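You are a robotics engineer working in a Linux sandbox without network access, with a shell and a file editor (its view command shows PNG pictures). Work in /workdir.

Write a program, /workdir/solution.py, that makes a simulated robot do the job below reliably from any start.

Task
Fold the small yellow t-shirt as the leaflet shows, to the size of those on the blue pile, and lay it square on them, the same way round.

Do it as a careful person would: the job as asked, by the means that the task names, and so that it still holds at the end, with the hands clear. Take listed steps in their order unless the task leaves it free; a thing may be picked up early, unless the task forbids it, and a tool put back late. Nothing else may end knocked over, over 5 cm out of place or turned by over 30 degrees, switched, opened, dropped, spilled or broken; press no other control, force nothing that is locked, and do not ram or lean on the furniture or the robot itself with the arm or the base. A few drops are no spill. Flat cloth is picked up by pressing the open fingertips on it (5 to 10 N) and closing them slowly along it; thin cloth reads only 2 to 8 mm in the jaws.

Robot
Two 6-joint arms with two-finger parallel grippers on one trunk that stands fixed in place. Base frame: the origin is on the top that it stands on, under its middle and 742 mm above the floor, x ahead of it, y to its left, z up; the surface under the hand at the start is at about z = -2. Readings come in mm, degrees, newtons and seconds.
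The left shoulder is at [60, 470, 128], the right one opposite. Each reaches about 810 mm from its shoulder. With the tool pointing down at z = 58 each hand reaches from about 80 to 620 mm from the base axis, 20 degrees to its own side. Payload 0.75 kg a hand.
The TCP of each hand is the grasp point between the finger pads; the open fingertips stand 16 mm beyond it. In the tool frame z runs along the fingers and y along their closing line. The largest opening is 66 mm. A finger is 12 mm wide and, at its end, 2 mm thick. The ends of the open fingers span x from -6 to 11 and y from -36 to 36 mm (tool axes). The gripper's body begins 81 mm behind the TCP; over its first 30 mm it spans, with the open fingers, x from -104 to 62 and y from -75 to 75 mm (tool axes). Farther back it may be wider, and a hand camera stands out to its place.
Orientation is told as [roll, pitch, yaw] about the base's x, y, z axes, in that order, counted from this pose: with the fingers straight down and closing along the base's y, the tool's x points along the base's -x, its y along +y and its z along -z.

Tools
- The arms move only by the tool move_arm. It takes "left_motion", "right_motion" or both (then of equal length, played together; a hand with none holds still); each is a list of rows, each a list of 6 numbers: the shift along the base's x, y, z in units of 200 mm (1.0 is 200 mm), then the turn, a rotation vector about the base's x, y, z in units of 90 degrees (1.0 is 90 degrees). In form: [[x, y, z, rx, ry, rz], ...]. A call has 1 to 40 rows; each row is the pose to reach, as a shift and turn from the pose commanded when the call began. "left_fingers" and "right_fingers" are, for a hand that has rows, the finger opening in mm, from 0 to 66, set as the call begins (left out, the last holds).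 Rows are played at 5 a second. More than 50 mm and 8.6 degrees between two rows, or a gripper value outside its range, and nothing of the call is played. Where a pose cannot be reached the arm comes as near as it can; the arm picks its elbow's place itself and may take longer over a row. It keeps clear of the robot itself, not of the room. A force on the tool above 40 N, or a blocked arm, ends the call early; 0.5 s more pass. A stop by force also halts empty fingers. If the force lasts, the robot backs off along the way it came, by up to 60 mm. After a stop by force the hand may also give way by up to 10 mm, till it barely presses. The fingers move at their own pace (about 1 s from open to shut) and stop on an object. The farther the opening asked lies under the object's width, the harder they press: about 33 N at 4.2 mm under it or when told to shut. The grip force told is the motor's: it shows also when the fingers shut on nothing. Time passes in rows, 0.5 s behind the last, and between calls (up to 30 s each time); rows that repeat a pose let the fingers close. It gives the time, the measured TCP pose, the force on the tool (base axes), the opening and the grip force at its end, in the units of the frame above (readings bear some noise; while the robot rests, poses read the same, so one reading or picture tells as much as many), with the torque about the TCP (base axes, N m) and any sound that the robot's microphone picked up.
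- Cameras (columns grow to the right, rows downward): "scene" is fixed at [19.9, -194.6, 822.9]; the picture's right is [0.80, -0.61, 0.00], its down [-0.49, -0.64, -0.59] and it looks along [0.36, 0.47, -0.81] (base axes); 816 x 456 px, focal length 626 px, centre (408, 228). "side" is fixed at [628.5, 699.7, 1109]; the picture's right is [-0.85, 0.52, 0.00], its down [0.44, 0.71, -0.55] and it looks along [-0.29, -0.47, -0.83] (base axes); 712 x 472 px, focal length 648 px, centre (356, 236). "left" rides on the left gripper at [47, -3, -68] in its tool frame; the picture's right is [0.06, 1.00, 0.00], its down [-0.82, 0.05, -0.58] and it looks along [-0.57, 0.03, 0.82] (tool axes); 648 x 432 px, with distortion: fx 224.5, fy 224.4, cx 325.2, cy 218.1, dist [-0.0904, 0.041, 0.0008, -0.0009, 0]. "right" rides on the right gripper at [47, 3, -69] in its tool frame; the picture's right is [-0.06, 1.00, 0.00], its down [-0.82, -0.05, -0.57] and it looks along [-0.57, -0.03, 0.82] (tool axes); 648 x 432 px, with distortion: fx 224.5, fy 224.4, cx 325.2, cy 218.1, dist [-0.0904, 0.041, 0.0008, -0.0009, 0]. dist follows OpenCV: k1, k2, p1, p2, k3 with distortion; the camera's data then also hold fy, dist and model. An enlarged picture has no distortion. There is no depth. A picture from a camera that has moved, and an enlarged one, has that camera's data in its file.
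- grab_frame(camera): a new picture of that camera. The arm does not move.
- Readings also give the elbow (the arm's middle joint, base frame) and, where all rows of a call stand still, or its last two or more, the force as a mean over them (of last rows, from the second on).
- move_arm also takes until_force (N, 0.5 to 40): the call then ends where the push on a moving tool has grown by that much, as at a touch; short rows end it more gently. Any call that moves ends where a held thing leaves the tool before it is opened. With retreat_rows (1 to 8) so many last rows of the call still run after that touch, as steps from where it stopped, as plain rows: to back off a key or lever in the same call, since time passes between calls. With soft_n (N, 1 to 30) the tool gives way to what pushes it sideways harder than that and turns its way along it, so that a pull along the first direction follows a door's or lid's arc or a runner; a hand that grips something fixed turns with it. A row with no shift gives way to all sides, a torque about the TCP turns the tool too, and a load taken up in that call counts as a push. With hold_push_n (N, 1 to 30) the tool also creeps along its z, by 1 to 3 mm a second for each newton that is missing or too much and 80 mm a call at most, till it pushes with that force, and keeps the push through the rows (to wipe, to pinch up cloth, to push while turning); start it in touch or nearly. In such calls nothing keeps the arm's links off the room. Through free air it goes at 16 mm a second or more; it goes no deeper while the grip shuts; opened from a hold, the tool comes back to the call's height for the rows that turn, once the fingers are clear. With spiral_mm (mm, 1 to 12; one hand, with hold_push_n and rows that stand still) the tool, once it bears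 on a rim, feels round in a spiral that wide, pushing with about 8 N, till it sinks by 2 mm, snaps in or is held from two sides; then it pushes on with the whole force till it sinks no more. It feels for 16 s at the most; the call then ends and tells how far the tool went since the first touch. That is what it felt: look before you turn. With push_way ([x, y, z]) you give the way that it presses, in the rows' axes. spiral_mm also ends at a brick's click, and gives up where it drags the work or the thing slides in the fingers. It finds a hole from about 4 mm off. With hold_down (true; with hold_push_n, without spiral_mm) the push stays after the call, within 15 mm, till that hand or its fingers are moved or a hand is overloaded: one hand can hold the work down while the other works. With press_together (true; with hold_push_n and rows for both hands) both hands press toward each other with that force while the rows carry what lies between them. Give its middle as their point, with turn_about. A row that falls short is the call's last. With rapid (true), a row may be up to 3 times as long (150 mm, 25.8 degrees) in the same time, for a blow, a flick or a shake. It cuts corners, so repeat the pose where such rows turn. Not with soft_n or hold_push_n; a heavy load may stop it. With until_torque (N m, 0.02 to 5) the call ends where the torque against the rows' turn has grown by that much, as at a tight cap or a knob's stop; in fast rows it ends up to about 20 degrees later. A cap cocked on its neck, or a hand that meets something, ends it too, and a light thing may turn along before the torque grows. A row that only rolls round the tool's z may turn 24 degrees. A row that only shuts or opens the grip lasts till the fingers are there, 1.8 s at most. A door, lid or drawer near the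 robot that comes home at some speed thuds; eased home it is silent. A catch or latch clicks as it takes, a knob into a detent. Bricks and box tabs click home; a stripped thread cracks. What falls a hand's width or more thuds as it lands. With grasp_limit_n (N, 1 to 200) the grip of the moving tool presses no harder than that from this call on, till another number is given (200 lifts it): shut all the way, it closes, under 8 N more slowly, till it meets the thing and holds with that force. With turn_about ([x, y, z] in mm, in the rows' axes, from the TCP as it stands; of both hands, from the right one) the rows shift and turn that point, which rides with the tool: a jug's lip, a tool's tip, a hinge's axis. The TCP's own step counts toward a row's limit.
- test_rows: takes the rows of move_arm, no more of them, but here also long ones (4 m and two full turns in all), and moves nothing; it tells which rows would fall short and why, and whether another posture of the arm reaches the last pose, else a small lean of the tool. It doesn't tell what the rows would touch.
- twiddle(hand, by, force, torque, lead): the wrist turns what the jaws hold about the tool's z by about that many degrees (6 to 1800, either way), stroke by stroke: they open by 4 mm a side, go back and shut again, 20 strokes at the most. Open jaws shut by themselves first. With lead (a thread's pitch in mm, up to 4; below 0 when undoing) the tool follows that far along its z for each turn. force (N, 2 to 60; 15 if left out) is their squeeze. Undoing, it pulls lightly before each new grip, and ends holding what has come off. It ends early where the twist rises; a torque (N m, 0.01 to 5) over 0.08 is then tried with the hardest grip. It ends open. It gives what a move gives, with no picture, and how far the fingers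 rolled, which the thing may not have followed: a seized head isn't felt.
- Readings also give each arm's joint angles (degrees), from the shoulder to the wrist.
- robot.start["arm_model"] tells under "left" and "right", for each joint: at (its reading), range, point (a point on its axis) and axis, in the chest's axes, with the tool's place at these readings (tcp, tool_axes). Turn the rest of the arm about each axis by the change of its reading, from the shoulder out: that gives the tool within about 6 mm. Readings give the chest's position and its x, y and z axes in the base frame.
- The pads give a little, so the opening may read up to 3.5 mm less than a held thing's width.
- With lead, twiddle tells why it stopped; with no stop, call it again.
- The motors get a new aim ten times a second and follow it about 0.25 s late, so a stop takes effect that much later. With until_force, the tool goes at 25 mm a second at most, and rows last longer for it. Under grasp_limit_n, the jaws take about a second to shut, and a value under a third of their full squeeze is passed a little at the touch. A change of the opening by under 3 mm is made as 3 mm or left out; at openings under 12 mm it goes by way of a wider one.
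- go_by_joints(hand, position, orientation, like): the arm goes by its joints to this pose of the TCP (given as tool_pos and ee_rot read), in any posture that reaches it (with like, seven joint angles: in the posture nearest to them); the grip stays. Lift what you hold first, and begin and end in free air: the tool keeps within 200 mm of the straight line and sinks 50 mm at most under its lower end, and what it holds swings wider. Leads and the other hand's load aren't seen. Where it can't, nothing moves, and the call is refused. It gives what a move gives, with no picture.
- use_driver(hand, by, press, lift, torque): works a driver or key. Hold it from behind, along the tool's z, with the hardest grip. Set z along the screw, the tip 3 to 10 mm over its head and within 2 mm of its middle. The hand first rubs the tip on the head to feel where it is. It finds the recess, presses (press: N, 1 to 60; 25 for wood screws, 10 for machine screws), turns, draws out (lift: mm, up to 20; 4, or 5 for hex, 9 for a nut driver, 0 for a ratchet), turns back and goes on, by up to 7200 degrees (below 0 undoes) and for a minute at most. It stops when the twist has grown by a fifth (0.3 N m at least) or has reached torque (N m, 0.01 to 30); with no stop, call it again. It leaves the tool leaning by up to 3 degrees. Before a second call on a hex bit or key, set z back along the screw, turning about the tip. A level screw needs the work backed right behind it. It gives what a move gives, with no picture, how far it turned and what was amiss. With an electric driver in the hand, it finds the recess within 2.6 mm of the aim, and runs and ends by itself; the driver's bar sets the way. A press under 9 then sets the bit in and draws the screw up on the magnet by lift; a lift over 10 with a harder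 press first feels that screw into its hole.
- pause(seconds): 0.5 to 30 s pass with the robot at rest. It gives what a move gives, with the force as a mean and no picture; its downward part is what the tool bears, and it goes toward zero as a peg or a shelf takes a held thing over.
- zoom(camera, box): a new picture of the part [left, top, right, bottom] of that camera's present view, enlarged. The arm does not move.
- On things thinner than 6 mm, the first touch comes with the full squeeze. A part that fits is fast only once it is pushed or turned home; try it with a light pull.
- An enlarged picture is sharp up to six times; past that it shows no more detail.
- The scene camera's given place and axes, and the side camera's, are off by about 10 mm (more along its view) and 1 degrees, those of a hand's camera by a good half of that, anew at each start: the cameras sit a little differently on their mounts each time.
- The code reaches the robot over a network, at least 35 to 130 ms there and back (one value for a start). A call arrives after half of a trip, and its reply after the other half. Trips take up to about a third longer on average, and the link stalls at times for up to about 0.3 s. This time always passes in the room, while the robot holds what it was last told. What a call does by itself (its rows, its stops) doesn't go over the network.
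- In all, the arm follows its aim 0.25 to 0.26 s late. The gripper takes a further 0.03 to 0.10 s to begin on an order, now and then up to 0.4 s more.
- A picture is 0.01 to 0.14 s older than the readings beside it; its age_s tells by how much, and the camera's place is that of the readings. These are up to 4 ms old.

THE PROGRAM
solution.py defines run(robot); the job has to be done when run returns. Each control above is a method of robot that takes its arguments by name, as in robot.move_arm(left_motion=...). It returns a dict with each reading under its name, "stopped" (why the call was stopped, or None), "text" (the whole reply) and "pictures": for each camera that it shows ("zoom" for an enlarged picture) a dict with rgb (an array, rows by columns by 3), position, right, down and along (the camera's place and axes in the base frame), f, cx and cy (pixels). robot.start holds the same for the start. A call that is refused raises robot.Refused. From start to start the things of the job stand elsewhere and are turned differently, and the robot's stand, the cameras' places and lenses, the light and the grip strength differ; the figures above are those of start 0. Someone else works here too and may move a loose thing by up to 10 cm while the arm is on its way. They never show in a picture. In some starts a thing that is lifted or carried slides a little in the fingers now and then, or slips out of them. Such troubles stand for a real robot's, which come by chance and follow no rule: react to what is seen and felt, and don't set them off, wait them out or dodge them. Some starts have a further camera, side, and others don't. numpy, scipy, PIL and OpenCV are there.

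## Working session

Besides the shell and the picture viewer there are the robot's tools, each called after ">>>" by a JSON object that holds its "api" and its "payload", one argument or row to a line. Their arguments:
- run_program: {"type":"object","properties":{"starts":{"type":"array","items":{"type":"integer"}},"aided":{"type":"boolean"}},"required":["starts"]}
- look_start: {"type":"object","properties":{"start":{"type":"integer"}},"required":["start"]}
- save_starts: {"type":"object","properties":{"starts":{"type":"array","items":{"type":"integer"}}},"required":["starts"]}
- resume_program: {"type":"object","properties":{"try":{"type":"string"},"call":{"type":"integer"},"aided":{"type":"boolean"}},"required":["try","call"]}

Start 0 reads:
time: 0.0
left_tool_pos: [290.9, 388.5, 355.7]
left_ee_rot: [0.2, 0.4, 0.0]
left_ft_force: [-0.9, 0.4, 0.8]
left_wrist_torque: [-0.04, -0.03, -0.01]
left_gripper_width: 66.0
left_finger_force: 0.0
left_joint angles: [19.4, -16.3, 0.0, 82.2, 0.0, 114.6, 19.4]
left_elbow: [34.0, 479.1, 433.1]
right_tool_pos: [290.0, -7.1, 223.2]
right_ee_rot: [-0.8, 0.4, 0.1]
right_ft_force: [0.2, 0.0, 0.8]
right_wrist_torque: [-0.02, -0.03, 0.02]
right_gripper_width: 66.0
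right_finger_force: 0.3
right_joint angles: [63.6, 40.0, 0.0, 29.8, 0.0, 111.1, 63.5]
right_elbow: [165.9, -255.9, 318.9]
chest position: [-0.1, 0.1, 127.9]
chest axes: [[1.0, 0.0002, 0.0], [-0.0002, 1.0, 0.0], [0.0, 0.0, 1.0]]
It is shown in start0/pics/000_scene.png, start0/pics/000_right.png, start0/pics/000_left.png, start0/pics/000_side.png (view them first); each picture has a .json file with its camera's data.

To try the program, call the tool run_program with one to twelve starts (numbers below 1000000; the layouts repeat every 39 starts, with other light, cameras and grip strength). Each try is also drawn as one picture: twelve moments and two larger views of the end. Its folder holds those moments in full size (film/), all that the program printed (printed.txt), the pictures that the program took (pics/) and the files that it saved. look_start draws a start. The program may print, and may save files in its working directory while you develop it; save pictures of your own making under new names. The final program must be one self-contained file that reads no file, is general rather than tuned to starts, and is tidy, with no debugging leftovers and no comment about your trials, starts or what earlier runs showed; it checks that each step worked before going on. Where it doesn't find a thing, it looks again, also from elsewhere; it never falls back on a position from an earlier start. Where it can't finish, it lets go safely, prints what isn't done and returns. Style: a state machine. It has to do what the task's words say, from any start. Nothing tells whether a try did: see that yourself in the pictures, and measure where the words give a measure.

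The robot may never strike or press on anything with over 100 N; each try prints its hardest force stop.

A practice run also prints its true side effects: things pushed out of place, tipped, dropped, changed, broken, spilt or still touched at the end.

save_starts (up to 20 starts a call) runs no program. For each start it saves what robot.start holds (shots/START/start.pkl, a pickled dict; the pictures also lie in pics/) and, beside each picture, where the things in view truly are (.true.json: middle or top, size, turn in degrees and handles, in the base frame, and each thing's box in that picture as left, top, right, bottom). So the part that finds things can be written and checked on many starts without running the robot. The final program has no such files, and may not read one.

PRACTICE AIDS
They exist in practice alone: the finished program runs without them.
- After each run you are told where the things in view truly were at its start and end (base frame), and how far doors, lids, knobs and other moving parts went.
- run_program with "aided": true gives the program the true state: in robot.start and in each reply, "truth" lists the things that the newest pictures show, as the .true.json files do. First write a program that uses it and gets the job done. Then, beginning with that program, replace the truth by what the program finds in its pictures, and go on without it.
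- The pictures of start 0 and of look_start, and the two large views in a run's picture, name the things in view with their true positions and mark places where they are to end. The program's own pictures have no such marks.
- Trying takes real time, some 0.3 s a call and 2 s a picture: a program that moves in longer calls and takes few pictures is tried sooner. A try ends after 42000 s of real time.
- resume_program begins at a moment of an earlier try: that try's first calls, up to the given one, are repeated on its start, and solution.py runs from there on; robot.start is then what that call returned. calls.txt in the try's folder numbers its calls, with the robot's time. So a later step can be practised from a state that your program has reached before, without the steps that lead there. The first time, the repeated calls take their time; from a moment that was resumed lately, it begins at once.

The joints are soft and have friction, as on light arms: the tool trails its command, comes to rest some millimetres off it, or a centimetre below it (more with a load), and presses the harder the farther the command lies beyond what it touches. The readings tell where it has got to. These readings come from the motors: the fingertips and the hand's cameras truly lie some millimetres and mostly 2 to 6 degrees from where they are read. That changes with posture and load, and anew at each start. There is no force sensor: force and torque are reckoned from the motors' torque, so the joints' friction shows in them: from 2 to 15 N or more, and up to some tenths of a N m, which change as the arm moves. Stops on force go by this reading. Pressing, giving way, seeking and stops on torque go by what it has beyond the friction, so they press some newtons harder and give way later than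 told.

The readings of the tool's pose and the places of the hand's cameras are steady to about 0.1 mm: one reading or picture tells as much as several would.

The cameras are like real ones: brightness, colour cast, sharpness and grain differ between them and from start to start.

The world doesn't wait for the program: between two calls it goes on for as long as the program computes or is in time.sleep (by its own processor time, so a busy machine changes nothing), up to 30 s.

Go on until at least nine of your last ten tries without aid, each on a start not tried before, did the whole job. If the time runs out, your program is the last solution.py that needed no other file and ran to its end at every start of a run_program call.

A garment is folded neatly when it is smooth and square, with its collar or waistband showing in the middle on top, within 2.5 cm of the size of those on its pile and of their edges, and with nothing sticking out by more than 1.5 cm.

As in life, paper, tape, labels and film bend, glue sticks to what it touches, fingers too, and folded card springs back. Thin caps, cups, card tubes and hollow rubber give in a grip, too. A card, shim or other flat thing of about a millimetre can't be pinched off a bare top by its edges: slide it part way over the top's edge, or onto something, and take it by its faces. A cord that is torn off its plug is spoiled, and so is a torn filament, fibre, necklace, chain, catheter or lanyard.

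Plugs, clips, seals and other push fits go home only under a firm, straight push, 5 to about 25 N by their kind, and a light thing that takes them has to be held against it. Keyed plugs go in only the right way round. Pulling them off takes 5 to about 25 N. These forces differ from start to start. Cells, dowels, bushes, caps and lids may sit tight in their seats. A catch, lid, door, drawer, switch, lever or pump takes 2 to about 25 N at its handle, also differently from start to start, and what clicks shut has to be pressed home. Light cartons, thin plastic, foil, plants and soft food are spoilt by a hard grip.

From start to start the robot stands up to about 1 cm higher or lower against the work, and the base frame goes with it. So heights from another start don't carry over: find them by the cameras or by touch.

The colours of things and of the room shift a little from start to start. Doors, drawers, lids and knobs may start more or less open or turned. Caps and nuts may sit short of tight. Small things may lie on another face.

```bash
cd /workdir; ls -laR . | head -50; cat start0/pics/*.json; nproc; python3 -c "import cv2, scipy, numpy; print(cv2.__version__, scipy.__version__, numpy.__version__)"; pip list 2>/dev/null
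```

```text
.:
total 16
drwxr-xr-x  4 agent agent 4096 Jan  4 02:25 .
drwxr-xr-x 22 root  root  4096 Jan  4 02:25 ..
drwxr-xr-x  2 agent agent 4096 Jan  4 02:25 pics
drwxr-xr-x  3 agent agent 4096 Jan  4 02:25 start0

./pics:
total 8
drwxr-xr-x 2 agent agent 4096 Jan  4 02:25 .
drwxr-xr-x 4 agent agent 4096 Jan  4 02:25 ..

./start0:
total 12
drwxr-xr-x 3 agent agent 4096 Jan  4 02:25 .
drwxr-xr-x 4 agent agent 4096 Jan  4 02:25 ..
drwxr-xr-x 2 agent agent 4096 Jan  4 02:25 pics

./start0/pics:
total 1604
drwxr-xr-x 2 agent agent   4096 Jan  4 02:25 .
drwxr-xr-x 3 agent agent   4096 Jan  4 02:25 ..
-rw-r--r-- 1 agent agent    271 Jan  1  1970 000_left.json
-rw-r--r-- 1 agent agent 340107 Jan  1  1970 000_left.png
-rw-r--r-- 1 agent agent    273 Jan  1  1970 000_right.json
-rw-r--r-- 1 agent agent 344210 Jan  1  1970 000_right.png
-rw-r--r-- 1 agent agent    194 Jan  1  1970 000_scene.json
-rw-r--r-- 1 agent agent 460798 Jan  1  1970 000_scene.png
-rw-r--r-- 1 agent agent    196 Jan  1  1970 000_side.json
-rw-r--r-- 1 agent agent 461724 Jan  1  1970 000_side.png
{"position": [245.6, 384.2, 424.3], "right": [-0.0598, 0.9982, 0.0019], "down": [0.8203, 0.0481, 0.57], "along": [0.5688, 0.0357, -0.8217], "f": 224.5, "cx": 325.2, "cy": 218.1, "fy": 224.4, "dist": [-0.0904, 0.041, 0.0008, -0.0009, 0], "model": "radial", "age_s": 0.093}{"position": [244.4, -3.3, 292.6], "right": [0.0589, 0.9981, -0.0163], "down": [0.8205, -0.0391, 0.5703], "along": [0.5685, -0.047, -0.8213], "f": 224.5, "cx": 325.2, "cy": 218.1, "fy": 224.4, "dist": [-0.0904, 0.041, 0.0008, -0.0009, 0], "model": "radial", "age_s": 0.103}{"position": [19.9, -194.6, 822.9], "right": [0.7952, -0.6063, 0.0], "down": [-0.489, -0.6413, -0.5913], "along": [0.3585, 0.4702, -0.8064], "f": 626.4, "cx": 408.0, "cy": 228.0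, "age_s": 0.127}{"position": [628.5, 699.7, 1109.0], "right": [-0.8519, 0.5237, 0.0], "down": [0.4363, 0.7098, -0.5529], "along": [-0.2896, -0.4711, -0.8332], "f": 648.4, "cx": 356.0, "cy": 236.0, "age_s": 0.124}2
4.12.0 1.16.1 2.3.5
```

View /workdir/start0/pics/000_scene.png

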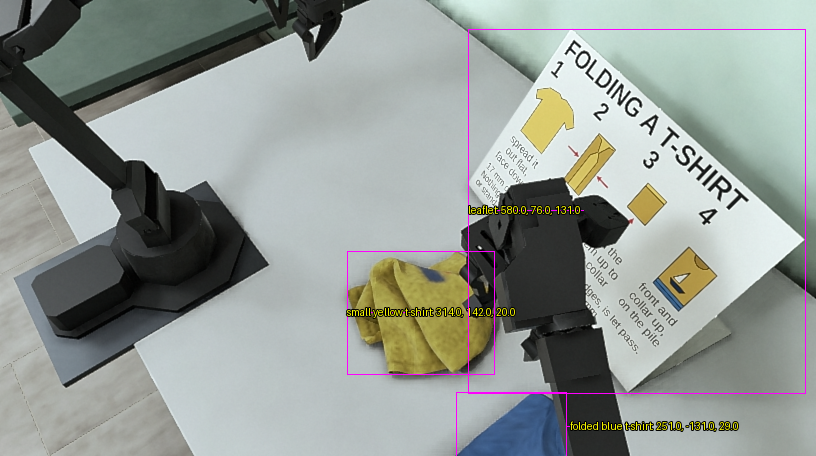

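View /workdir/start0/pics/000_side.png

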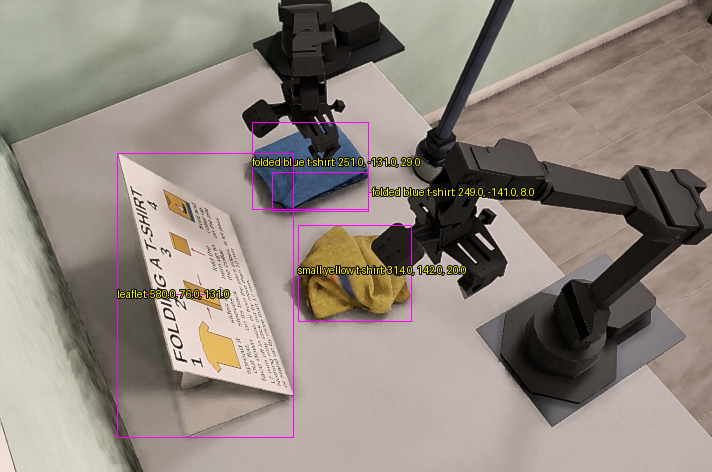

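View /workdir/start0/pics/000_left.png

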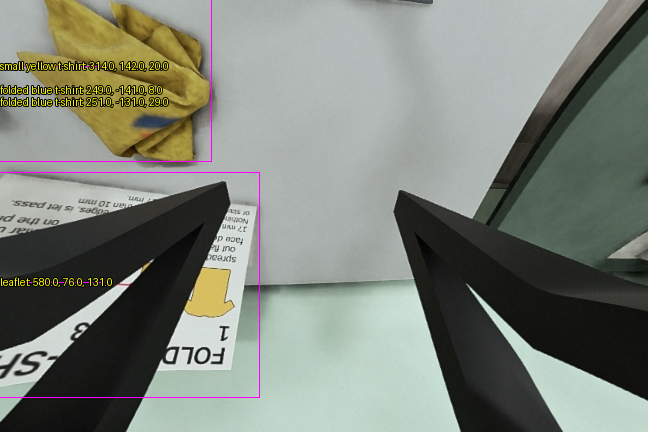

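View /workdir/start0/pics/000_right.png

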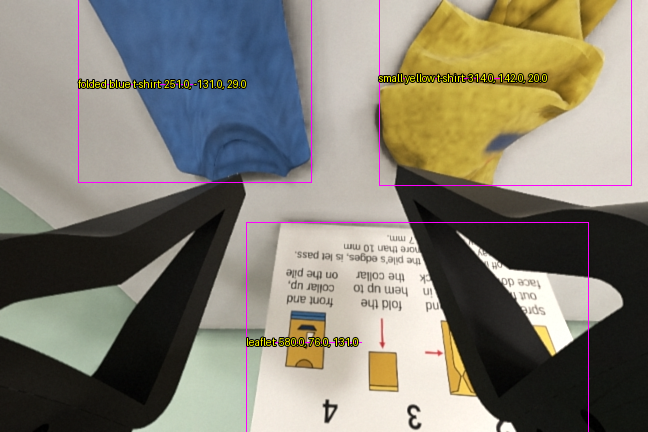

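>>> {"api": "save_starts", "payload": {
  "starts": [0,1,2,3,4,5,6,7,8,9,10,11,12,13,14,15,16,17,18,19]
}}

```text
shots/0: start.pkl, pics/000_scene.true.json, pics/000_right.true.json, pics/000_left.true.json, pics/000_side.true.json
shots/1: start.pkl, pics/000_scene.true.json, pics/000_right.true.json, pics/000_left.true.json, pics/000_side.true.json
shots/2: start.pkl, pics/000_scene.true.json, pics/000_right.true.json, pics/000_left.true.json, pics/000_side.true.json
shots/3: start.pkl, pics/000_scene.true.json, pics/000_right.true.json, pics/000_left.true.json, pics/000_side.true.json
shots/4: start.pkl, pics/000_scene.true.json, pics/000_right.true.json, pics/000_left.true.json, pics/000_side.true.json
shots/5: start.pkl, pics/000_scene.true.json, pics/000_right.true.json, pics/000_left.true.json, pics/000_side.true.json
shots/6: start.pkl, pics/000_scene.true.json, pics/000_right.true.json, pics/000_left.true.json, pics/000_side.true.json
shots/7: start.pkl, pics/000_scene.true.json, pics/000_right.true.json, pics/000_left.true.json, pics/000_side.true.json
shots/8: start.pkl, pics/000_scene.true.json, pics/000_right.true.json, pics/000_left.true.json, pics/000_side.true.json
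shots/9: start.pkl, pics/000_scene.true.json, pics/000_right.true.json, pics/000_left.true.json, pics/000_side.true.json
shots/10: start.pkl, pics/000_scene.true.json, pics/000_right.true.json, pics/000_left.true.json, pics/000_side.true.json
shots/11: start.pkl, pics/000_scene.true.json, pics/000_right.true.json, pics/000_left.true.json, pics/000_side.true.json
shots/12: start.pkl, pics/000_scene.true.json, pics/000_right.true.json, pics/000_left.true.json, pics/000_side.true.json
shots/13: start.pkl, pics/000_scene.true.json, pics/000_right.true.json, pics/000_left.true.json, pics/000_side.true.json
shots/14: start.pkl, pics/000_scene.true.json, pics/000_right.true.json, pics/000_left.true.json, pics/000_side.true.json
shots/15: start.pkl, pics/000_scene.true.json, pics/000_right.true.json, pics/000_left.true.json, pics/000_side.true.json
shots/16: start.pkl, pics/000_scene.true.json, pics/000_right.true.json, pics/000_left.true.json, pics/000_side.true.json
shots/17: start.pkl, pics/000_scene.true.json, pics/000_right.true.json, pics/000_left.true.json, pics/000_side.true.json
shots/18: start.pkl, pics/000_scene.true.json, pics/000_right.true.json, pics/000_left.true.json, pics/000_side.true.json
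shots/19: start.pkl, pics/000_scene.true.json, pics/000_right.true.json, pics/000_left.true.json, pics/000_side.true.json
```

```bash
cd /workdir; mkdir -p v; cat > mont.py <<'E'
import cv2,numpy as np,sys
def mont(ims,cols,w=400,labels=None):
    out=[]
    h=max(int(i.shape[0]*w/i.shape[1]) for i in ims)
    for k,i in enumerate(ims):
        j=cv2.resize(i,(w,int(i.shape[0]*w/i.shape[1])),interpolation=cv2.INTER_AREA)
        if j.ndim==2: j=cv2.cvtColor(j,cv2.COLOR_GRAY2BGR)
        c=np.zeros((h,w,3),np.uint8); c[:j.shape[0]]=j
        if labels: cv2.putText(c,str(labels[k]),(4,16),0,0.5,(0,0,255),2)
        out.append(c)
    while len(out)%cols: out.append(out[0]*0)
    return np.vstack([np.hstack(out[i:i+cols]) for i in range(0,len(out),cols)])
if __name__=='__main__':
    o,cols,w=sys.argv[1],int(sys.argv[2]),int(sys.argv[3])
    fs=sys.argv[4:]
    cv2.imwrite(o,mont([cv2.imread(f) for f in fs],cols,w,[f[-28:] for f in fs]))
E
python3 mont.py v/a.jpg 4 480 $(for i in $(seq 0 19); do echo shots/$i/pics/000_scene.png; done); python3 mont.py v/b.jpg 4 480 $(for i in $(seq 0 19); do echo shots/$i/pics/000_side.png; done)
```

```text
(no output)
```

View /workdir/v/a.jpg

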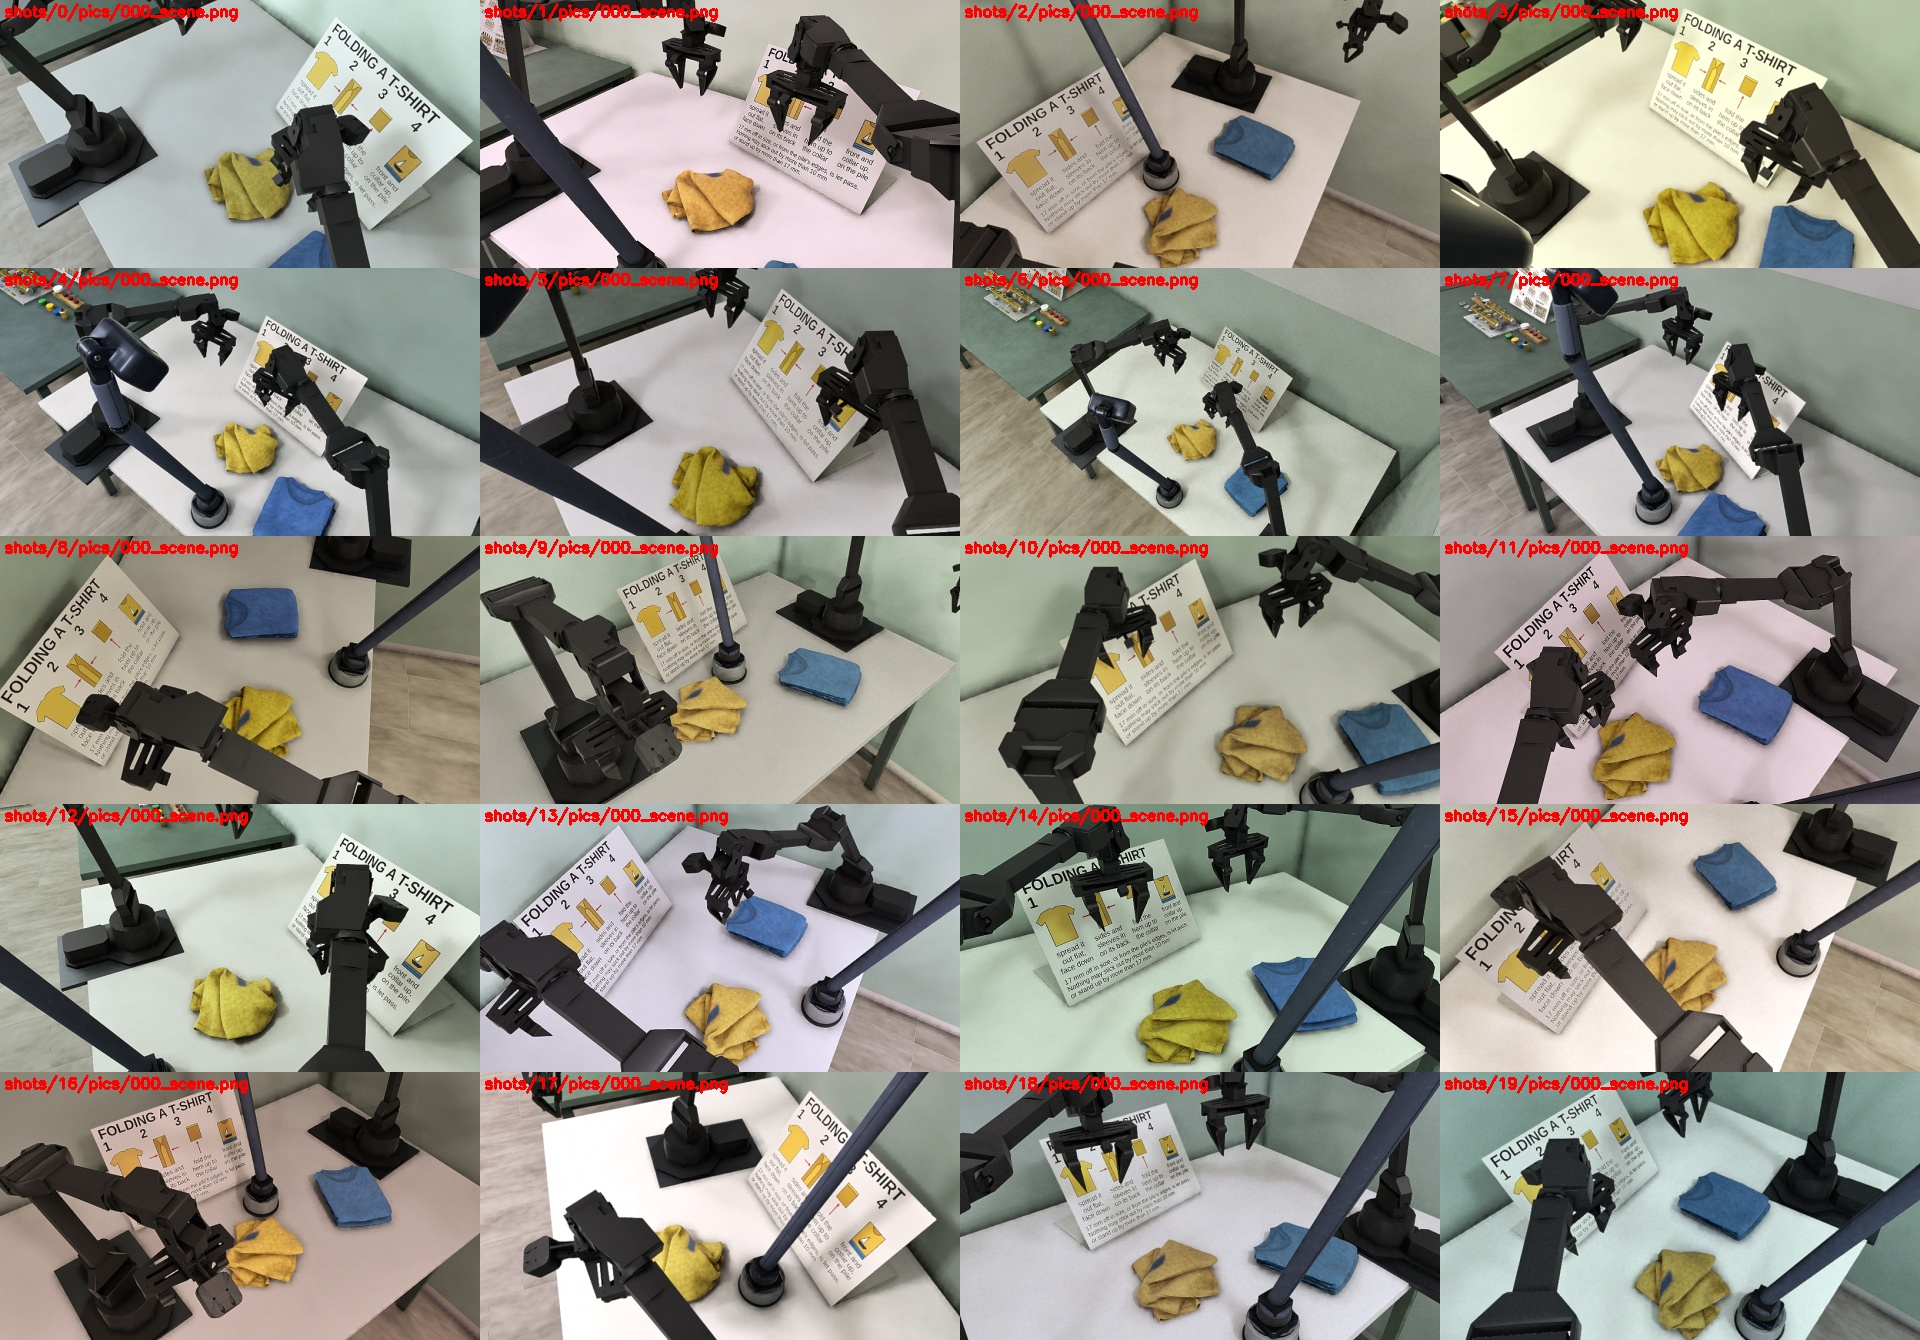

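View /workdir/v/b.jpg

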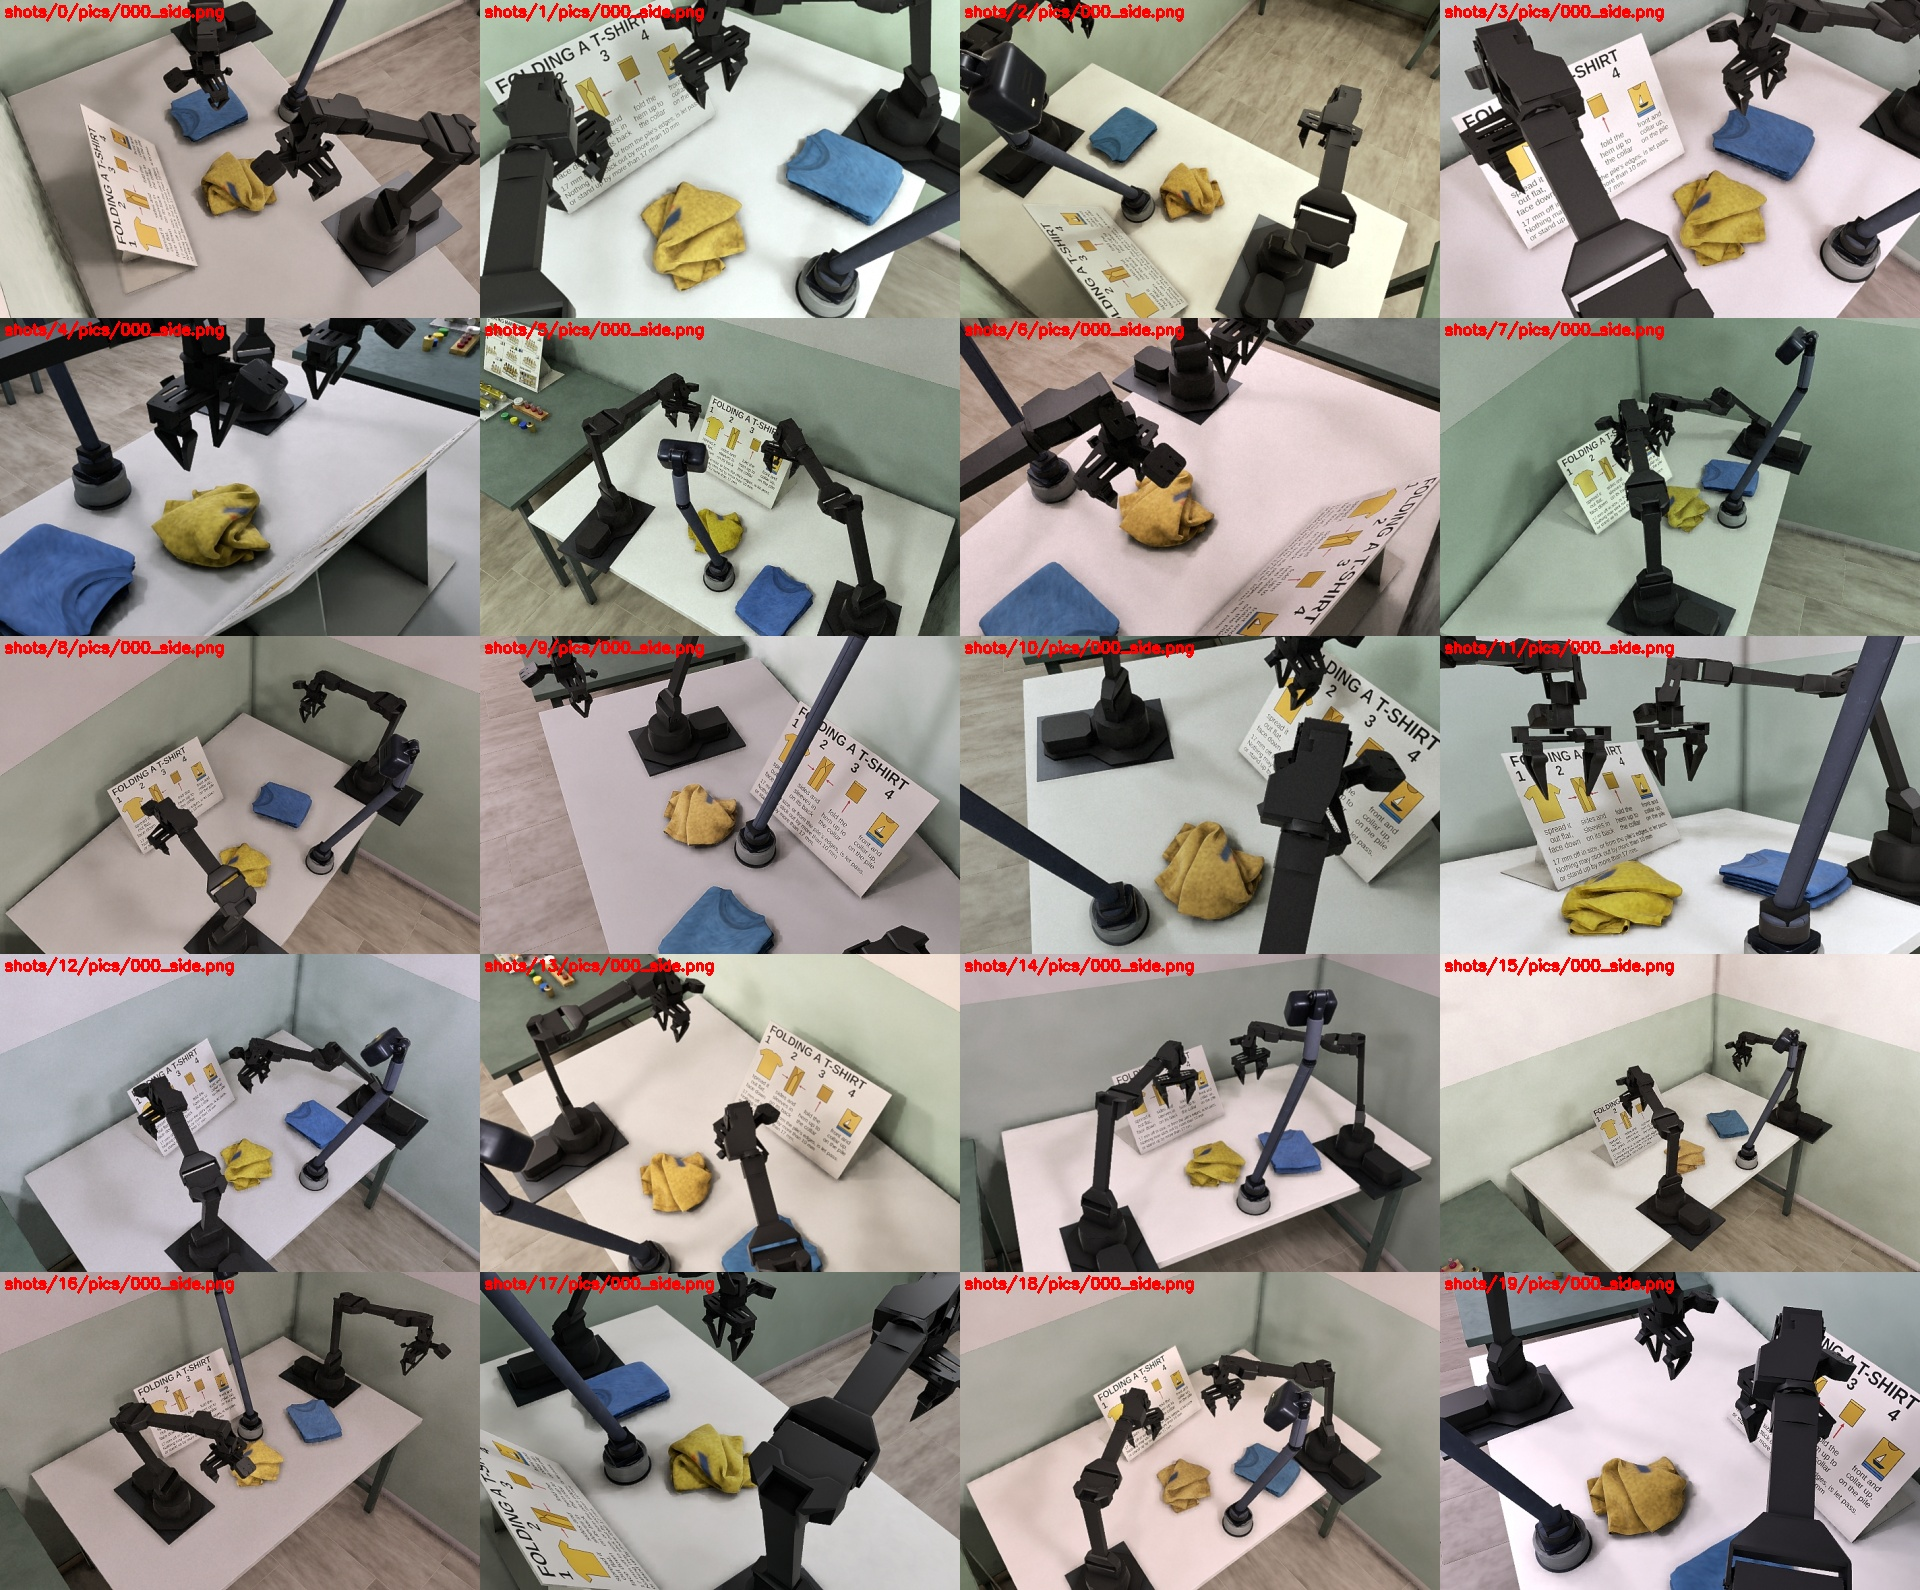

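>>> {"api": "save_starts", "payload": {
  "starts": [20,21,22,23,24,25,26,27,28,29,30,31,32,33,34,35,36,37,38,39]
}}

```text
shots/20: start.pkl, pics/000_scene.true.json, pics/000_right.true.json, pics/000_left.true.json, pics/000_side.true.json
shots/21: start.pkl, pics/000_scene.true.json, pics/000_right.true.json, pics/000_left.true.json, pics/000_side.true.json
shots/22: start.pkl, pics/000_scene.true.json, pics/000_right.true.json, pics/000_left.true.json, pics/000_side.true.json
shots/23: start.pkl, pics/000_scene.true.json, pics/000_right.true.json, pics/000_left.true.json, pics/000_side.true.json
shots/24: start.pkl, pics/000_scene.true.json, pics/000_right.true.json, pics/000_left.true.json, pics/000_side.true.json
shots/25: start.pkl, pics/000_scene.true.json, pics/000_right.true.json, pics/000_left.true.json, pics/000_side.true.json
shots/26: start.pkl, pics/000_scene.true.json, pics/000_right.true.json, pics/000_left.true.json, pics/000_side.true.json
shots/27: start.pkl, pics/000_scene.true.json, pics/000_right.true.json, pics/000_left.true.json, pics/000_side.true.json
shots/28: start.pkl, pics/000_scene.true.json, pics/000_right.true.json, pics/000_left.true.json, pics/000_side.true.json
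shots/29: start.pkl, pics/000_scene.true.json, pics/000_right.true.json, pics/000_left.true.json, pics/000_side.true.json
shots/30: start.pkl, pics/000_scene.true.json, pics/000_right.true.json, pics/000_left.true.json, pics/000_side.true.json
shots/31: start.pkl, pics/000_scene.true.json, pics/000_right.true.json, pics/000_left.true.json, pics/000_side.true.json
shots/32: start.pkl, pics/000_scene.true.json, pics/000_right.true.json, pics/000_left.true.json, pics/000_side.true.json
shots/33: start.pkl, pics/000_scene.true.json, pics/000_right.true.json, pics/000_left.true.json, pics/000_side.true.json
shots/34: start.pkl, pics/000_scene.true.json, pics/000_right.true.json, pics/000_left.true.json, pics/000_side.true.json
shots/35: start.pkl, pics/000_scene.true.json, pics/000_right.true.json, pics/000_left.true.json, pics/000_side.true.json
shots/36: start.pkl, pics/000_scene.true.json, pics/000_right.true.json, pics/000_left.true.json, pics/000_side.true.json
shots/37: start.pkl, pics/000_scene.true.json, pics/000_right.true.json, pics/000_left.true.json, pics/000_side.true.json
shots/38: start.pkl, pics/000_scene.true.json, pics/000_right.true.json, pics/000_left.true.json, pics/000_side.true.json
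shots/39: start.pkl, pics/000_scene.true.json, pics/000_right.true.json, pics/000_left.true.json, pics/000_side.true.json
```

```bash
cd /workdir; cat > tr.py <<'E'
import json,glob,pickle,numpy as np
def truth(s):
    th={}
    for f in sorted(glob.glob(f'shots/{s}/pics/*.true.json')):
        for t in json.load(open(f))['things']:
            th[(t['name'],tuple(t['centre']))]=t
    return list(th.values())
if __name__=='__main__':
  for s in range(40):
    th=truth(s); d=pickle.load(open(f'shots/{s}/start.pkl','rb'))
    print(s,list(d['pictures']),'L',d['left_tool_pos'],d['left_ee_rot'][2],'R',d['right_tool_pos'],d['right_ee_rot'][2],'cam',d['pictures']['scene']['position'])
    for t in sorted(th,key=lambda t:(t['name'],t['centre'][2])):
        if 'yellow' in t['name']: print('   Y',np.int_(t['centre']),np.int_(t['own_corners']).tolist(),np.int_(t['neck']),t['top_z'],t['lies_open'])
        else: print('   ',t['name'][:8],np.int_(t['centre']),t['yaw'],np.int_(t['size']) if s<2 else '',end='')
E
python3 tr.py; python3 -c "
import cv2
a=cv2.imread('shots/14/pics/000_scene.png')[40:360,50:450]; cv2.imwrite('v/a.png',cv2.resize(a,None,fx=3,fy=3,interpolation=cv2.INTER_CUBIC))
a=cv2.imread('shots/3/pics/000_scene.png')[0:320,330:680]; cv2.imwrite('v/b.png',cv2.resize(a,None,fx=3,fy=3,interpolation=cv2.INTER_CUBIC))"
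```

```text
0 ['scene', 'right', 'left', 'side'] L [290.9, 388.5, 355.7] 0.0 R [290.0, -7.1, 223.2] 0.1 cam [  19.9 -194.6  822.9]
    folded b [ 249 -141    8] -95.0 [189 229  21]    folded b [ 251 -131   29] -92.0 [189 229  21]    leaflet [580  76 131] -99.0 [420 193 265]   Y [314 142  20] [[269, 109, 1], [317, 149, 0], [359, 88, -1], [247, 245, -1]] [351 186   0] 63.0 0.22
1 ['scene', 'right', 'left', 'side'] L [363.0, 208.5, 221.4] -0.1 R [340.3, -97.8, 221.1] -0.1 cam [-226.9 -372.7  611.1]
    folded b [ 106 -257    5] -89.0 [189 229  21]    folded b [ 107 -246   26] -86.0 [189 229  21]    leaflet [564 -31 127] -97.0 [420 193 265]   Y [271  56  17] [[223, 28, -2], [275, 63, -4], [311, -2, -4], [215, 166, -4]] [313  96  -3] 60.0 0.22
2 ['scene', 'right', 'left', 'side'] L [396.1, 469.2, 259.1] 0.0 R [296.9, -435.5, 265.3] 0.0 cam [ 360.2 -523.7  924.4]
    folded b [215 220   6] 80.0     folded b [212 209  27] 82.0    Y [ 124 -120   18] [[179, -112, -1], [119, -124, -2], [110, -51, -3], [135, -243, -2]] [  71 -141   -2] 61.0 0.22
3 ['scene', 'right', 'left', 'side'] L [352.8, 395.7, 327.2] 0.0 R [289.3, -19.2, 221.7] 0.1 cam [-109.5 -116.1  789.7]
    folded b [ 319 -136    6] -79.0     folded b [ 317 -132   27] -76.0     leaflet [554 215 129] -97.0    Y [255 102  18] [[204, 79, -1], [259, 108, -2], [288, 40, -3], [211, 217, -3]] [301 137  -2] 61.0 0.22
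4 ['scene', 'right', 'left', 'side'] L [342.5, 240.7, 220.9] 0.0 R [286.7, -39.1, 218.8] 0.1 cam [-338.1 -350.5 1015.9]
    folded b [ 125 -213    3] -85.0     folded b [ 123 -211   24] -83.0     leaflet [492   9 126] -102.0    Y [246  32  15] [[191, 19, -4], [251, 37, -5], [265, -36, -6], [226, 153, -5]] [298  57  -5] 58.0 0.22
5 ['scene', 'right', 'left', 'side'] L [395.7, 347.5, 248.5] 0.0 R [348.8, -62.2, 223.4] 0.1 cam [-123.2 -256.2  770.4]
    folded b [ -10 -217    7] -105.0     folded b [  -6 -202   28] -102.0     leaflet [495 136 130] -103.0    Y [162  88  19] [[106, 91, 0], [168, 91, -1], [162, 18, -2], [176, 210, -1]] [219  98  -1] 62.0 0.22
6 ['scene', 'right', 'left', 'side'] L [317.9, 272.8, 307.5] 0.0 R [289.5, -18.3, 224.8] 0.1 cam [-403.2 -491.9 1408.1]
    folded b [ 261 -248   10] -100.0     folded b [ 263 -234   31] -97.0     leaflet [611  92 132] -101.0    Y [264  90  21] [[218, 59, 3], [267, 97, 1], [307, 35, 1], [201, 196, 1]] [303 133   1] 64.0 0.22
7 ['scene', 'right', 'left', 'side'] L [278.8, 219.8, 314.7] 0.1 R [290.1, 2.2, 217.4] 0.1 cam [-392.9 -556.   900.3]
    folded b [  92 -193    3] -79.0     folded b [  89 -189   24] -77.0     leaflet [447  73 125] -103.0    Y [195  42  14] [[152, 7, -5], [197, 49, -6], [242, -10, -6], [124, 143, -6]] [230  88  -6] 57.0 0.22
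8 ['scene', 'right', 'left', 'side'] L [320.0, 417.1, 298.3] 0.0 R [395.5, -469.9, 203.9] -0.1 cam [156.8 554.5 892.1]
    folded b [ 283 -122    7] -77.0     folded b [ 280 -120   28] -74.0     leaflet [617 196 129] -97.0    Y [208 214  18] [[154, 201, 0], [213, 219, -2], [228, 147, -2], [188, 335, -2]] [260 239  -2] 61.0 0.22
9 ['scene', 'right', 'left', 'side'] L [395.2, 469.4, 240.0] 0.0 R [299.5, -442.7, 246.0] 0.1 cam [ 673.2 -559.9  741.8]
    folded b [191 193   2] 111.0     folded b [193 184  23] 114.0    Y [  87 -149   13] [[140, -133, -5], [82, -154, -7], [63, -83, -7], [115, -269, -7]] [  37 -178   -7] 56.0 0.22
10 ['scene', 'right', 'left', 'side'] L [397.5, 290.2, 225.2] 0.0 R [286.0, -49.6, 271.0] 0.1 cam [-180.9  374.7  812.1]
    folded b [  38 -226    8] -104.0     folded b [  42 -217   29] -101.0     leaflet [491 193 130] -68.0    Y [186  46  19] [[131, 35, 1], [191, 51, -1], [204, -22, -1], [169, 168, -1]] [238  70   0] 62.0 0.22
11 ['scene', 'right', 'left', 'side'] L [330.8, 126.1, 221.1] -0.1 R [340.0, -100.1, 220.2] 0.0 cam [-34.1 267.3 832.7]
    folded b [ 208 -257    4] -82.0     folded b [ 206 -255   25] -80.0     leaflet [609 -68 127] -74.0    Y [325  40  16] [[272, 23, -3], [330, 45, -4], [350, -26, -5], [296, 160, -4]] [375  69  -4] 59.0 0.22
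12 ['scene', 'right', 'left', 'side'] L [333.4, 395.5, 320.9] 0.0 R [351.8, -42.5, 223.8] 0.0 cam [  31.7 -383.1  711.6]
    folded b [ 164 -217    9] -95.0     folded b [ 165 -208   30] -92.0     leaflet [586 135 132] -85.0    Y [225 131  21] [[176, 105, 2], [229, 137, 1], [262, 72, 0], [174, 243, 1]] [269 169   1] 64.0 0.21
13 ['scene', 'right', 'left', 'side'] L [406.9, 419.8, 277.3] -0.1 R [289.9, -8.2, 215.0] 0.1 cam [ 11.6 579.3 861.1]
    folded b [ 248 -203    0] -95.0     folded b [ 250 -193   21] -92.0     leaflet [642  74 123] -85.0    Y [206 150  12] [[157, 123, -7], [209, 156, -8], [243, 90, -9], [153, 261, -8]] [249 188  -8] 55.0 0.22
14 ['scene', 'right', 'left', 'side'] L [336.6, 111.9, 224.6] 0.0 R [366.0, -202.0, 224.9] 0.1 cam [-292.6  291.7  597.1]
    folded b [ 155 -255    8] -109.0     folded b [ 159 -246   29] -107.0     leaflet [533  58 131] -76.0    Y [214  26  20] [[163, 3, 1], [218, 32, 0], [247, -36, -1], [170, 142, 0]] [260  62   0] 63.0 0.22
15 ['scene', 'right', 'left', 'side'] L [352.0, 380.8, 323.4] 0.0 R [395.1, -470.1, 203.7] -0.3 cam [ 56.8 578.1 891.6]
    folded b [ 261 -184    6] -123.0     folded b [ 268 -182   27] -120.0     leaflet [535 255 129] -90.0    Y [247 179  18] [[199, 151, -1], [250, 186, -2], [286, 121, -3], [191, 289, -2]] [289 219  -2] 61.0 0.22
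16 ['scene', 'right', 'left', 'side'] L [396.4, 470.6, 281.4] 0.0 R [256.3, -389.2, 286.1] -0.1 cam [ 537.1 -500.1  826.3]
    folded b [160 227   1] 60.0     folded b [154 226  22] 62.0    Y [ 138 -112   13] [[192, -101, -6], [133, -117, -7], [120, -44, -8], [154, -234, -7]] [  85 -136   -7] 56.0 0.22
17 ['scene', 'right', 'left', 'side'] L [290.2, 6.9, 220.0] -0.1 R [347.5, -393.2, 311.7] 0.1 cam [229.9 324.9 809.1]
    folded b [101 247   5] 88.0     folded b [ 99 237  26] 90.0    Y [ 163 -100   17] [[214, -77, -2], [159, -106, -3], [131, -38, -4], [206, -216, -3]] [ 117 -135   -3] 60.0 0.22
18 ['scene', 'right', 'left', 'side'] L [309.1, 174.5, 266.0] 0.0 R [265.1, -117.4, 276.5] 0.0 cam [-302.   377.7  597.6]
    folded b [ 122 -232    3] -72.0     folded b [ 120 -227   24] -69.0     leaflet [599  -2 126] -78.0    Y [248  63  15] [[207, 25, -4], [250, 70, -5], [299, 15, -6], [169, 158, -5]] [280 111  -5] 58.0 0.21
19 ['scene', 'right', 'left', 'side'] L [322.0, 148.5, 224.4] 0.0 R [303.9, -181.5, 293.8] 0.1 cam [-78.6 403.8 768. ]
    folded b [ 242 -263    8] -95.0     folded b [ 240 -256   29] -93.0     leaflet [582 -81 131] -90.0    Y [188  23  20] [[147, -14, 1], [190, 30, 0], [238, -26, -1], [112, 120, 0]] [221  71   0] 63.0 0.22
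20 ['scene', 'right', 'left', 'side'] L [312.7, 278.5, 293.0] -0.1 R [289.6, -1.8, 224.4] 0.1 cam [-169.3 -311.   692.2]
    folded b [ 149 -252   10] -107.0     folded b [ 153 -246   31] -105.0     leaflet [481 125 132] -103.0    Y [204 125  21] [[151, 110, 2], [209, 131, 1], [228, 59, 1], [177, 246, 1]] [255 154   1] 64.0 0.22
21 ['scene', 'right', 'left', 'side'] L [339.6, 246.2, 270.0] 0.0 R [337.9, -107.9, 242.7] 0.0 cam [-243.2  481.4  591.5]
    folded b [ 260 -257    1] -102.0     folded b [ 263 -245   22] -99.0     leaflet [556 101 123] -86.0    Y [275  84  13] [[224, 62, -6], [279, 90, -8], [307, 21, -8], [233, 200, -8]] [322 118  -7] 56.0 0.22
22 ['scene', 'right', 'left', 'side'] L [321.1, 151.1, 220.6] 0.1 R [320.4, -151.0, 219.2] 0.0 cam [-265.9 -285.4  646.3]
    folded b [ 166 -244    3] -123.0     folded b [ 173 -243   24] -121.0     leaflet [575 -11 125] -114.0    Y [285 -15  14] [[230, -24, -4], [291, -11, -6], [300, -84, -6], [273, 107, -6]] [339   7  -5] 57.0 0.22
23 ['scene', 'right', 'left', 'side'] L [342.3, 240.6, 251.0] -0.1 R [282.4, -67.0, 222.9] 0.2 cam [-258.5 -298.5  705.9]
    folded b [ 100 -240    7] -111.0     folded b [ 106 -237   28] -109.0     leaflet [446 192 129] -93.0    Y [196  37  18] [[153, 1, 0], [198, 44, -2], [244, -14, -2], [123, 136, -2]] [231  83  -1] 61.0 0.22
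24 ['scene', 'right', 'left', 'side'] L [335.0, 378.0, 294.1] 0.0 R [395.3, -469.6, 204.6] -0.2 cam [-92.4 428.5 954.6]
   Y [140 145  21] [[86, 130, 2], [145, 150, 0], [163, 79, 0], [114, 266, 0]] [191 173   1] 64.0 0.22
25 ['scene', 'right', 'left', 'side'] L [349.1, 231.7, 254.7] 0.0 R [288.0, -34.8, 218.9] 0.0 cam [-235.1 -365.5  640.8]
    folded b [  70 -227    3] -72.0     folded b [  67 -225   24] -70.0     leaflet [527  52 126] -100.0    Y [235  50  15] [[181, 35, -4], [240, 55, -5], [258, -17, -6], [210, 170, -5]] [286  77  -5] 58.0 0.22
26 ['scene', 'right', 'left', 'side'] L [327.0, 137.9, 271.4] -0.1 R [278.2, -82.8, 277.3] 0.0 cam [-439.2 -612.7  738.3]
    folded b [ 163 -213    2] -90.0     folded b [ 162 -206   23] -88.0     leaflet [590  99 125] -92.0    Y [314  30  14] [[263, 6, -5], [318, 36, -6], [348, -31, -7], [267, 144, -6]] [359  66  -6] 57.0 0.22
27 ['scene', 'right', 'left', 'side'] L [290.9, 202.5, 275.3] -0.1 R [341.6, -92.4, 218.2] 0.0 cam [-268.7  485.6  554.9]
    folded b [ 272 -186    2] -83.0     folded b [ 270 -179   23] -80.0     leaflet [517  73 124] -79.0    Y [262  16  13] [[210, -5, -5], [266, 22, -7], [292, -47, -7], [221, 133, -7]] [309  50  -7] 56.0 0.22
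28 ['scene', 'right', 'left', 'side'] L [372.4, 191.0, 221.5] -0.1 R [347.1, -71.0, 220.7] 0.1 cam [-439.4 -558.8  766.2]
    folded b [  90 -224    5] -96.0     folded b [  92 -214   26] -94.0     leaflet [572  36 128] -102.0    Y [281 108  17] [[226, 102, -2], [287, 112, -3], [293, 39, -4], [275, 231, -3]] [336 127  -3] 60.0 0.22
29 ['scene', 'right', 'left', 'side'] L [395.0, 469.4, 203.7] -0.3 R [272.9, -368.3, 336.1] 0.0 cam [424.8 503.5 939.8]
    folded b [143 188   0] 85.0     folded b [142 181  21] 88.0    Y [ 160 -112   12] [[213, -95, -7], [155, -117, -8], [135, -46, -9], [190, -231, -8]] [ 110 -141   -8] 55.0 0.22
30 ['scene', 'right', 'left', 'side'] L [325.8, 140.2, 260.1] 0.0 R [327.7, -134.5, 225.7] 0.0 cam [-122.7  235.7  808.4]
    folded b [ 208 -237   10] -112.0     folded b [ 213 -235   31] -110.0     leaflet [544 -98 132] -67.0    Y [232  65  21] [[184, 36, 3], [235, 72, 1], [272, 8, 1], [174, 174, 1]] [273 106   1] 64.0 0.22
31 ['scene', 'right', 'left', 'side'] L [308.8, 283.2, 314.5] 0.0 R [395.6, -470.7, 203.9] 0.2 cam [-65.5 554.6 707.5]
    folded b [ 169 -165    7] -98.0     folded b [ 171 -151   28] -96.0     leaflet [574  99 129] -97.0    Y [190  87  19] [[142, 60, 0], [194, 93, -2], [228, 28, -2], [137, 198, -2]] [233 126  -1] 62.0 0.22
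32 ['scene', 'right', 'left', 'side'] L [315.5, 275.6, 301.3] 0.0 R [289.9, -13.3, 223.8] 0.0 cam [-258.2 -259.4  615. ]
    folded b [ 104 -213    8] -101.0     folded b [ 107 -200   29] -99.0     leaflet [567   0 131] -108.0    Y [190 125  20] [[134, 124, 1], [196, 129, 0], [195, 55, -1], [196, 248, 0]] [246 139   0] 63.0 0.22
33 ['scene', 'right', 'left', 'side'] L [366.5, 202.4, 225.7] 0.0 R [331.8, -124.1, 225.0] 0.0 cam [-185.6  367.   782.5]
    folded b [  47 -249    9] -83.0     folded b [  45 -247   30] -80.0     leaflet [500 145 132] -84.0    Y [248 -10  21] [[193, -22, 2], [253, -6, 1], [267, -78, 0], [229, 111, 1]] [300  14   1] 64.0 0.22
34 ['scene', 'right', 'left', 'side'] L [395.2, 469.7, 203.8] -0.4 R [327.6, -391.5, 340.0] 0.0 cam [ 947.7 -911.4 1359.7]
    folded b [256 154  10] 89.0     folded b [256 143  31] 92.0    Y [184 -98  22] [[226, -62, 3], [182, -105, 1], [135, -48, 1], [259, -196, 1]] [ 150 -145    2] 65.0 0.22
35 ['scene', 'right', 'left', 'side'] L [294.9, 197.1, 264.7] 0.0 R [328.1, -134.3, 220.9] 0.1 cam [-149.   512.8  613.8]
    folded b [ 216 -242    4] -116.0     folded b [ 222 -237   25] -114.0     leaflet [569 -35 127] -80.0    Y [245  14  16] [[191, 3, -3], [251, 19, -4], [263, -54, -5], [230, 136, -4]] [298  37  -4] 59.0 0.22
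36 ['scene', 'right', 'left', 'side'] L [361.5, 211.1, 222.8] 0.0 R [332.1, -123.3, 222.0] 0.0 cam [ -58.6 -241.5  828.1]
    folded b [ 195 -272    5] -96.0     folded b [ 197 -262   26] -93.0     leaflet [585  33 128] -111.0    Y [295  64  17] [[240, 65, -2], [302, 67, -3], [298, -6, -4], [306, 186, -3]] [352  75  -3] 60.0 0.22
37 ['scene', 'right', 'left', 'side'] L [381.6, 256.6, 222.8] -0.2 R [339.3, -100.9, 222.1] -0.1 cam [571.6 370.  803.3]
    folded b [276 261   6] 75.0     folded b [272 250  27] 78.0    Y [172 -42  18] [[227, -35, -1], [166, -46, -3], [159, 27, -3], [179, -165, -3]] [117 -62  -2] 61.0 0.22
38 ['scene', 'right', 'left', 'side'] L [274.1, 225.5, 303.3] 0.0 R [288.5, -26.2, 221.3] 0.1 cam [-112.4 -266.9  735.8]
    folded b [ 193 -211    6] -65.0     folded b [ 190 -200   27] -63.0     leaflet [507 116 128] -98.0    Y [178 122  18] [[134, 88, -1], [181, 128, -3], [224, 68, -3], [110, 224, -3]] [215 166  -2] 61.0 0.22
39 ['scene', 'right', 'left', 'side'] L [303.0, 392.1, 329.2] 0.0 R [290.1, 0.3, 222.9] 0.1 cam [678.2 664.7 617. ]
    folded b [ 249 -141    8] -95.0     folded b [ 251 -131   29] -92.0     leaflet [580  76 131] -99.0    Y [314 142  20] [[269, 108, 1], [317, 148, 0], [359, 88, -1], [247, 245, -1]] [351 186   0] 63.0 0.22
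```

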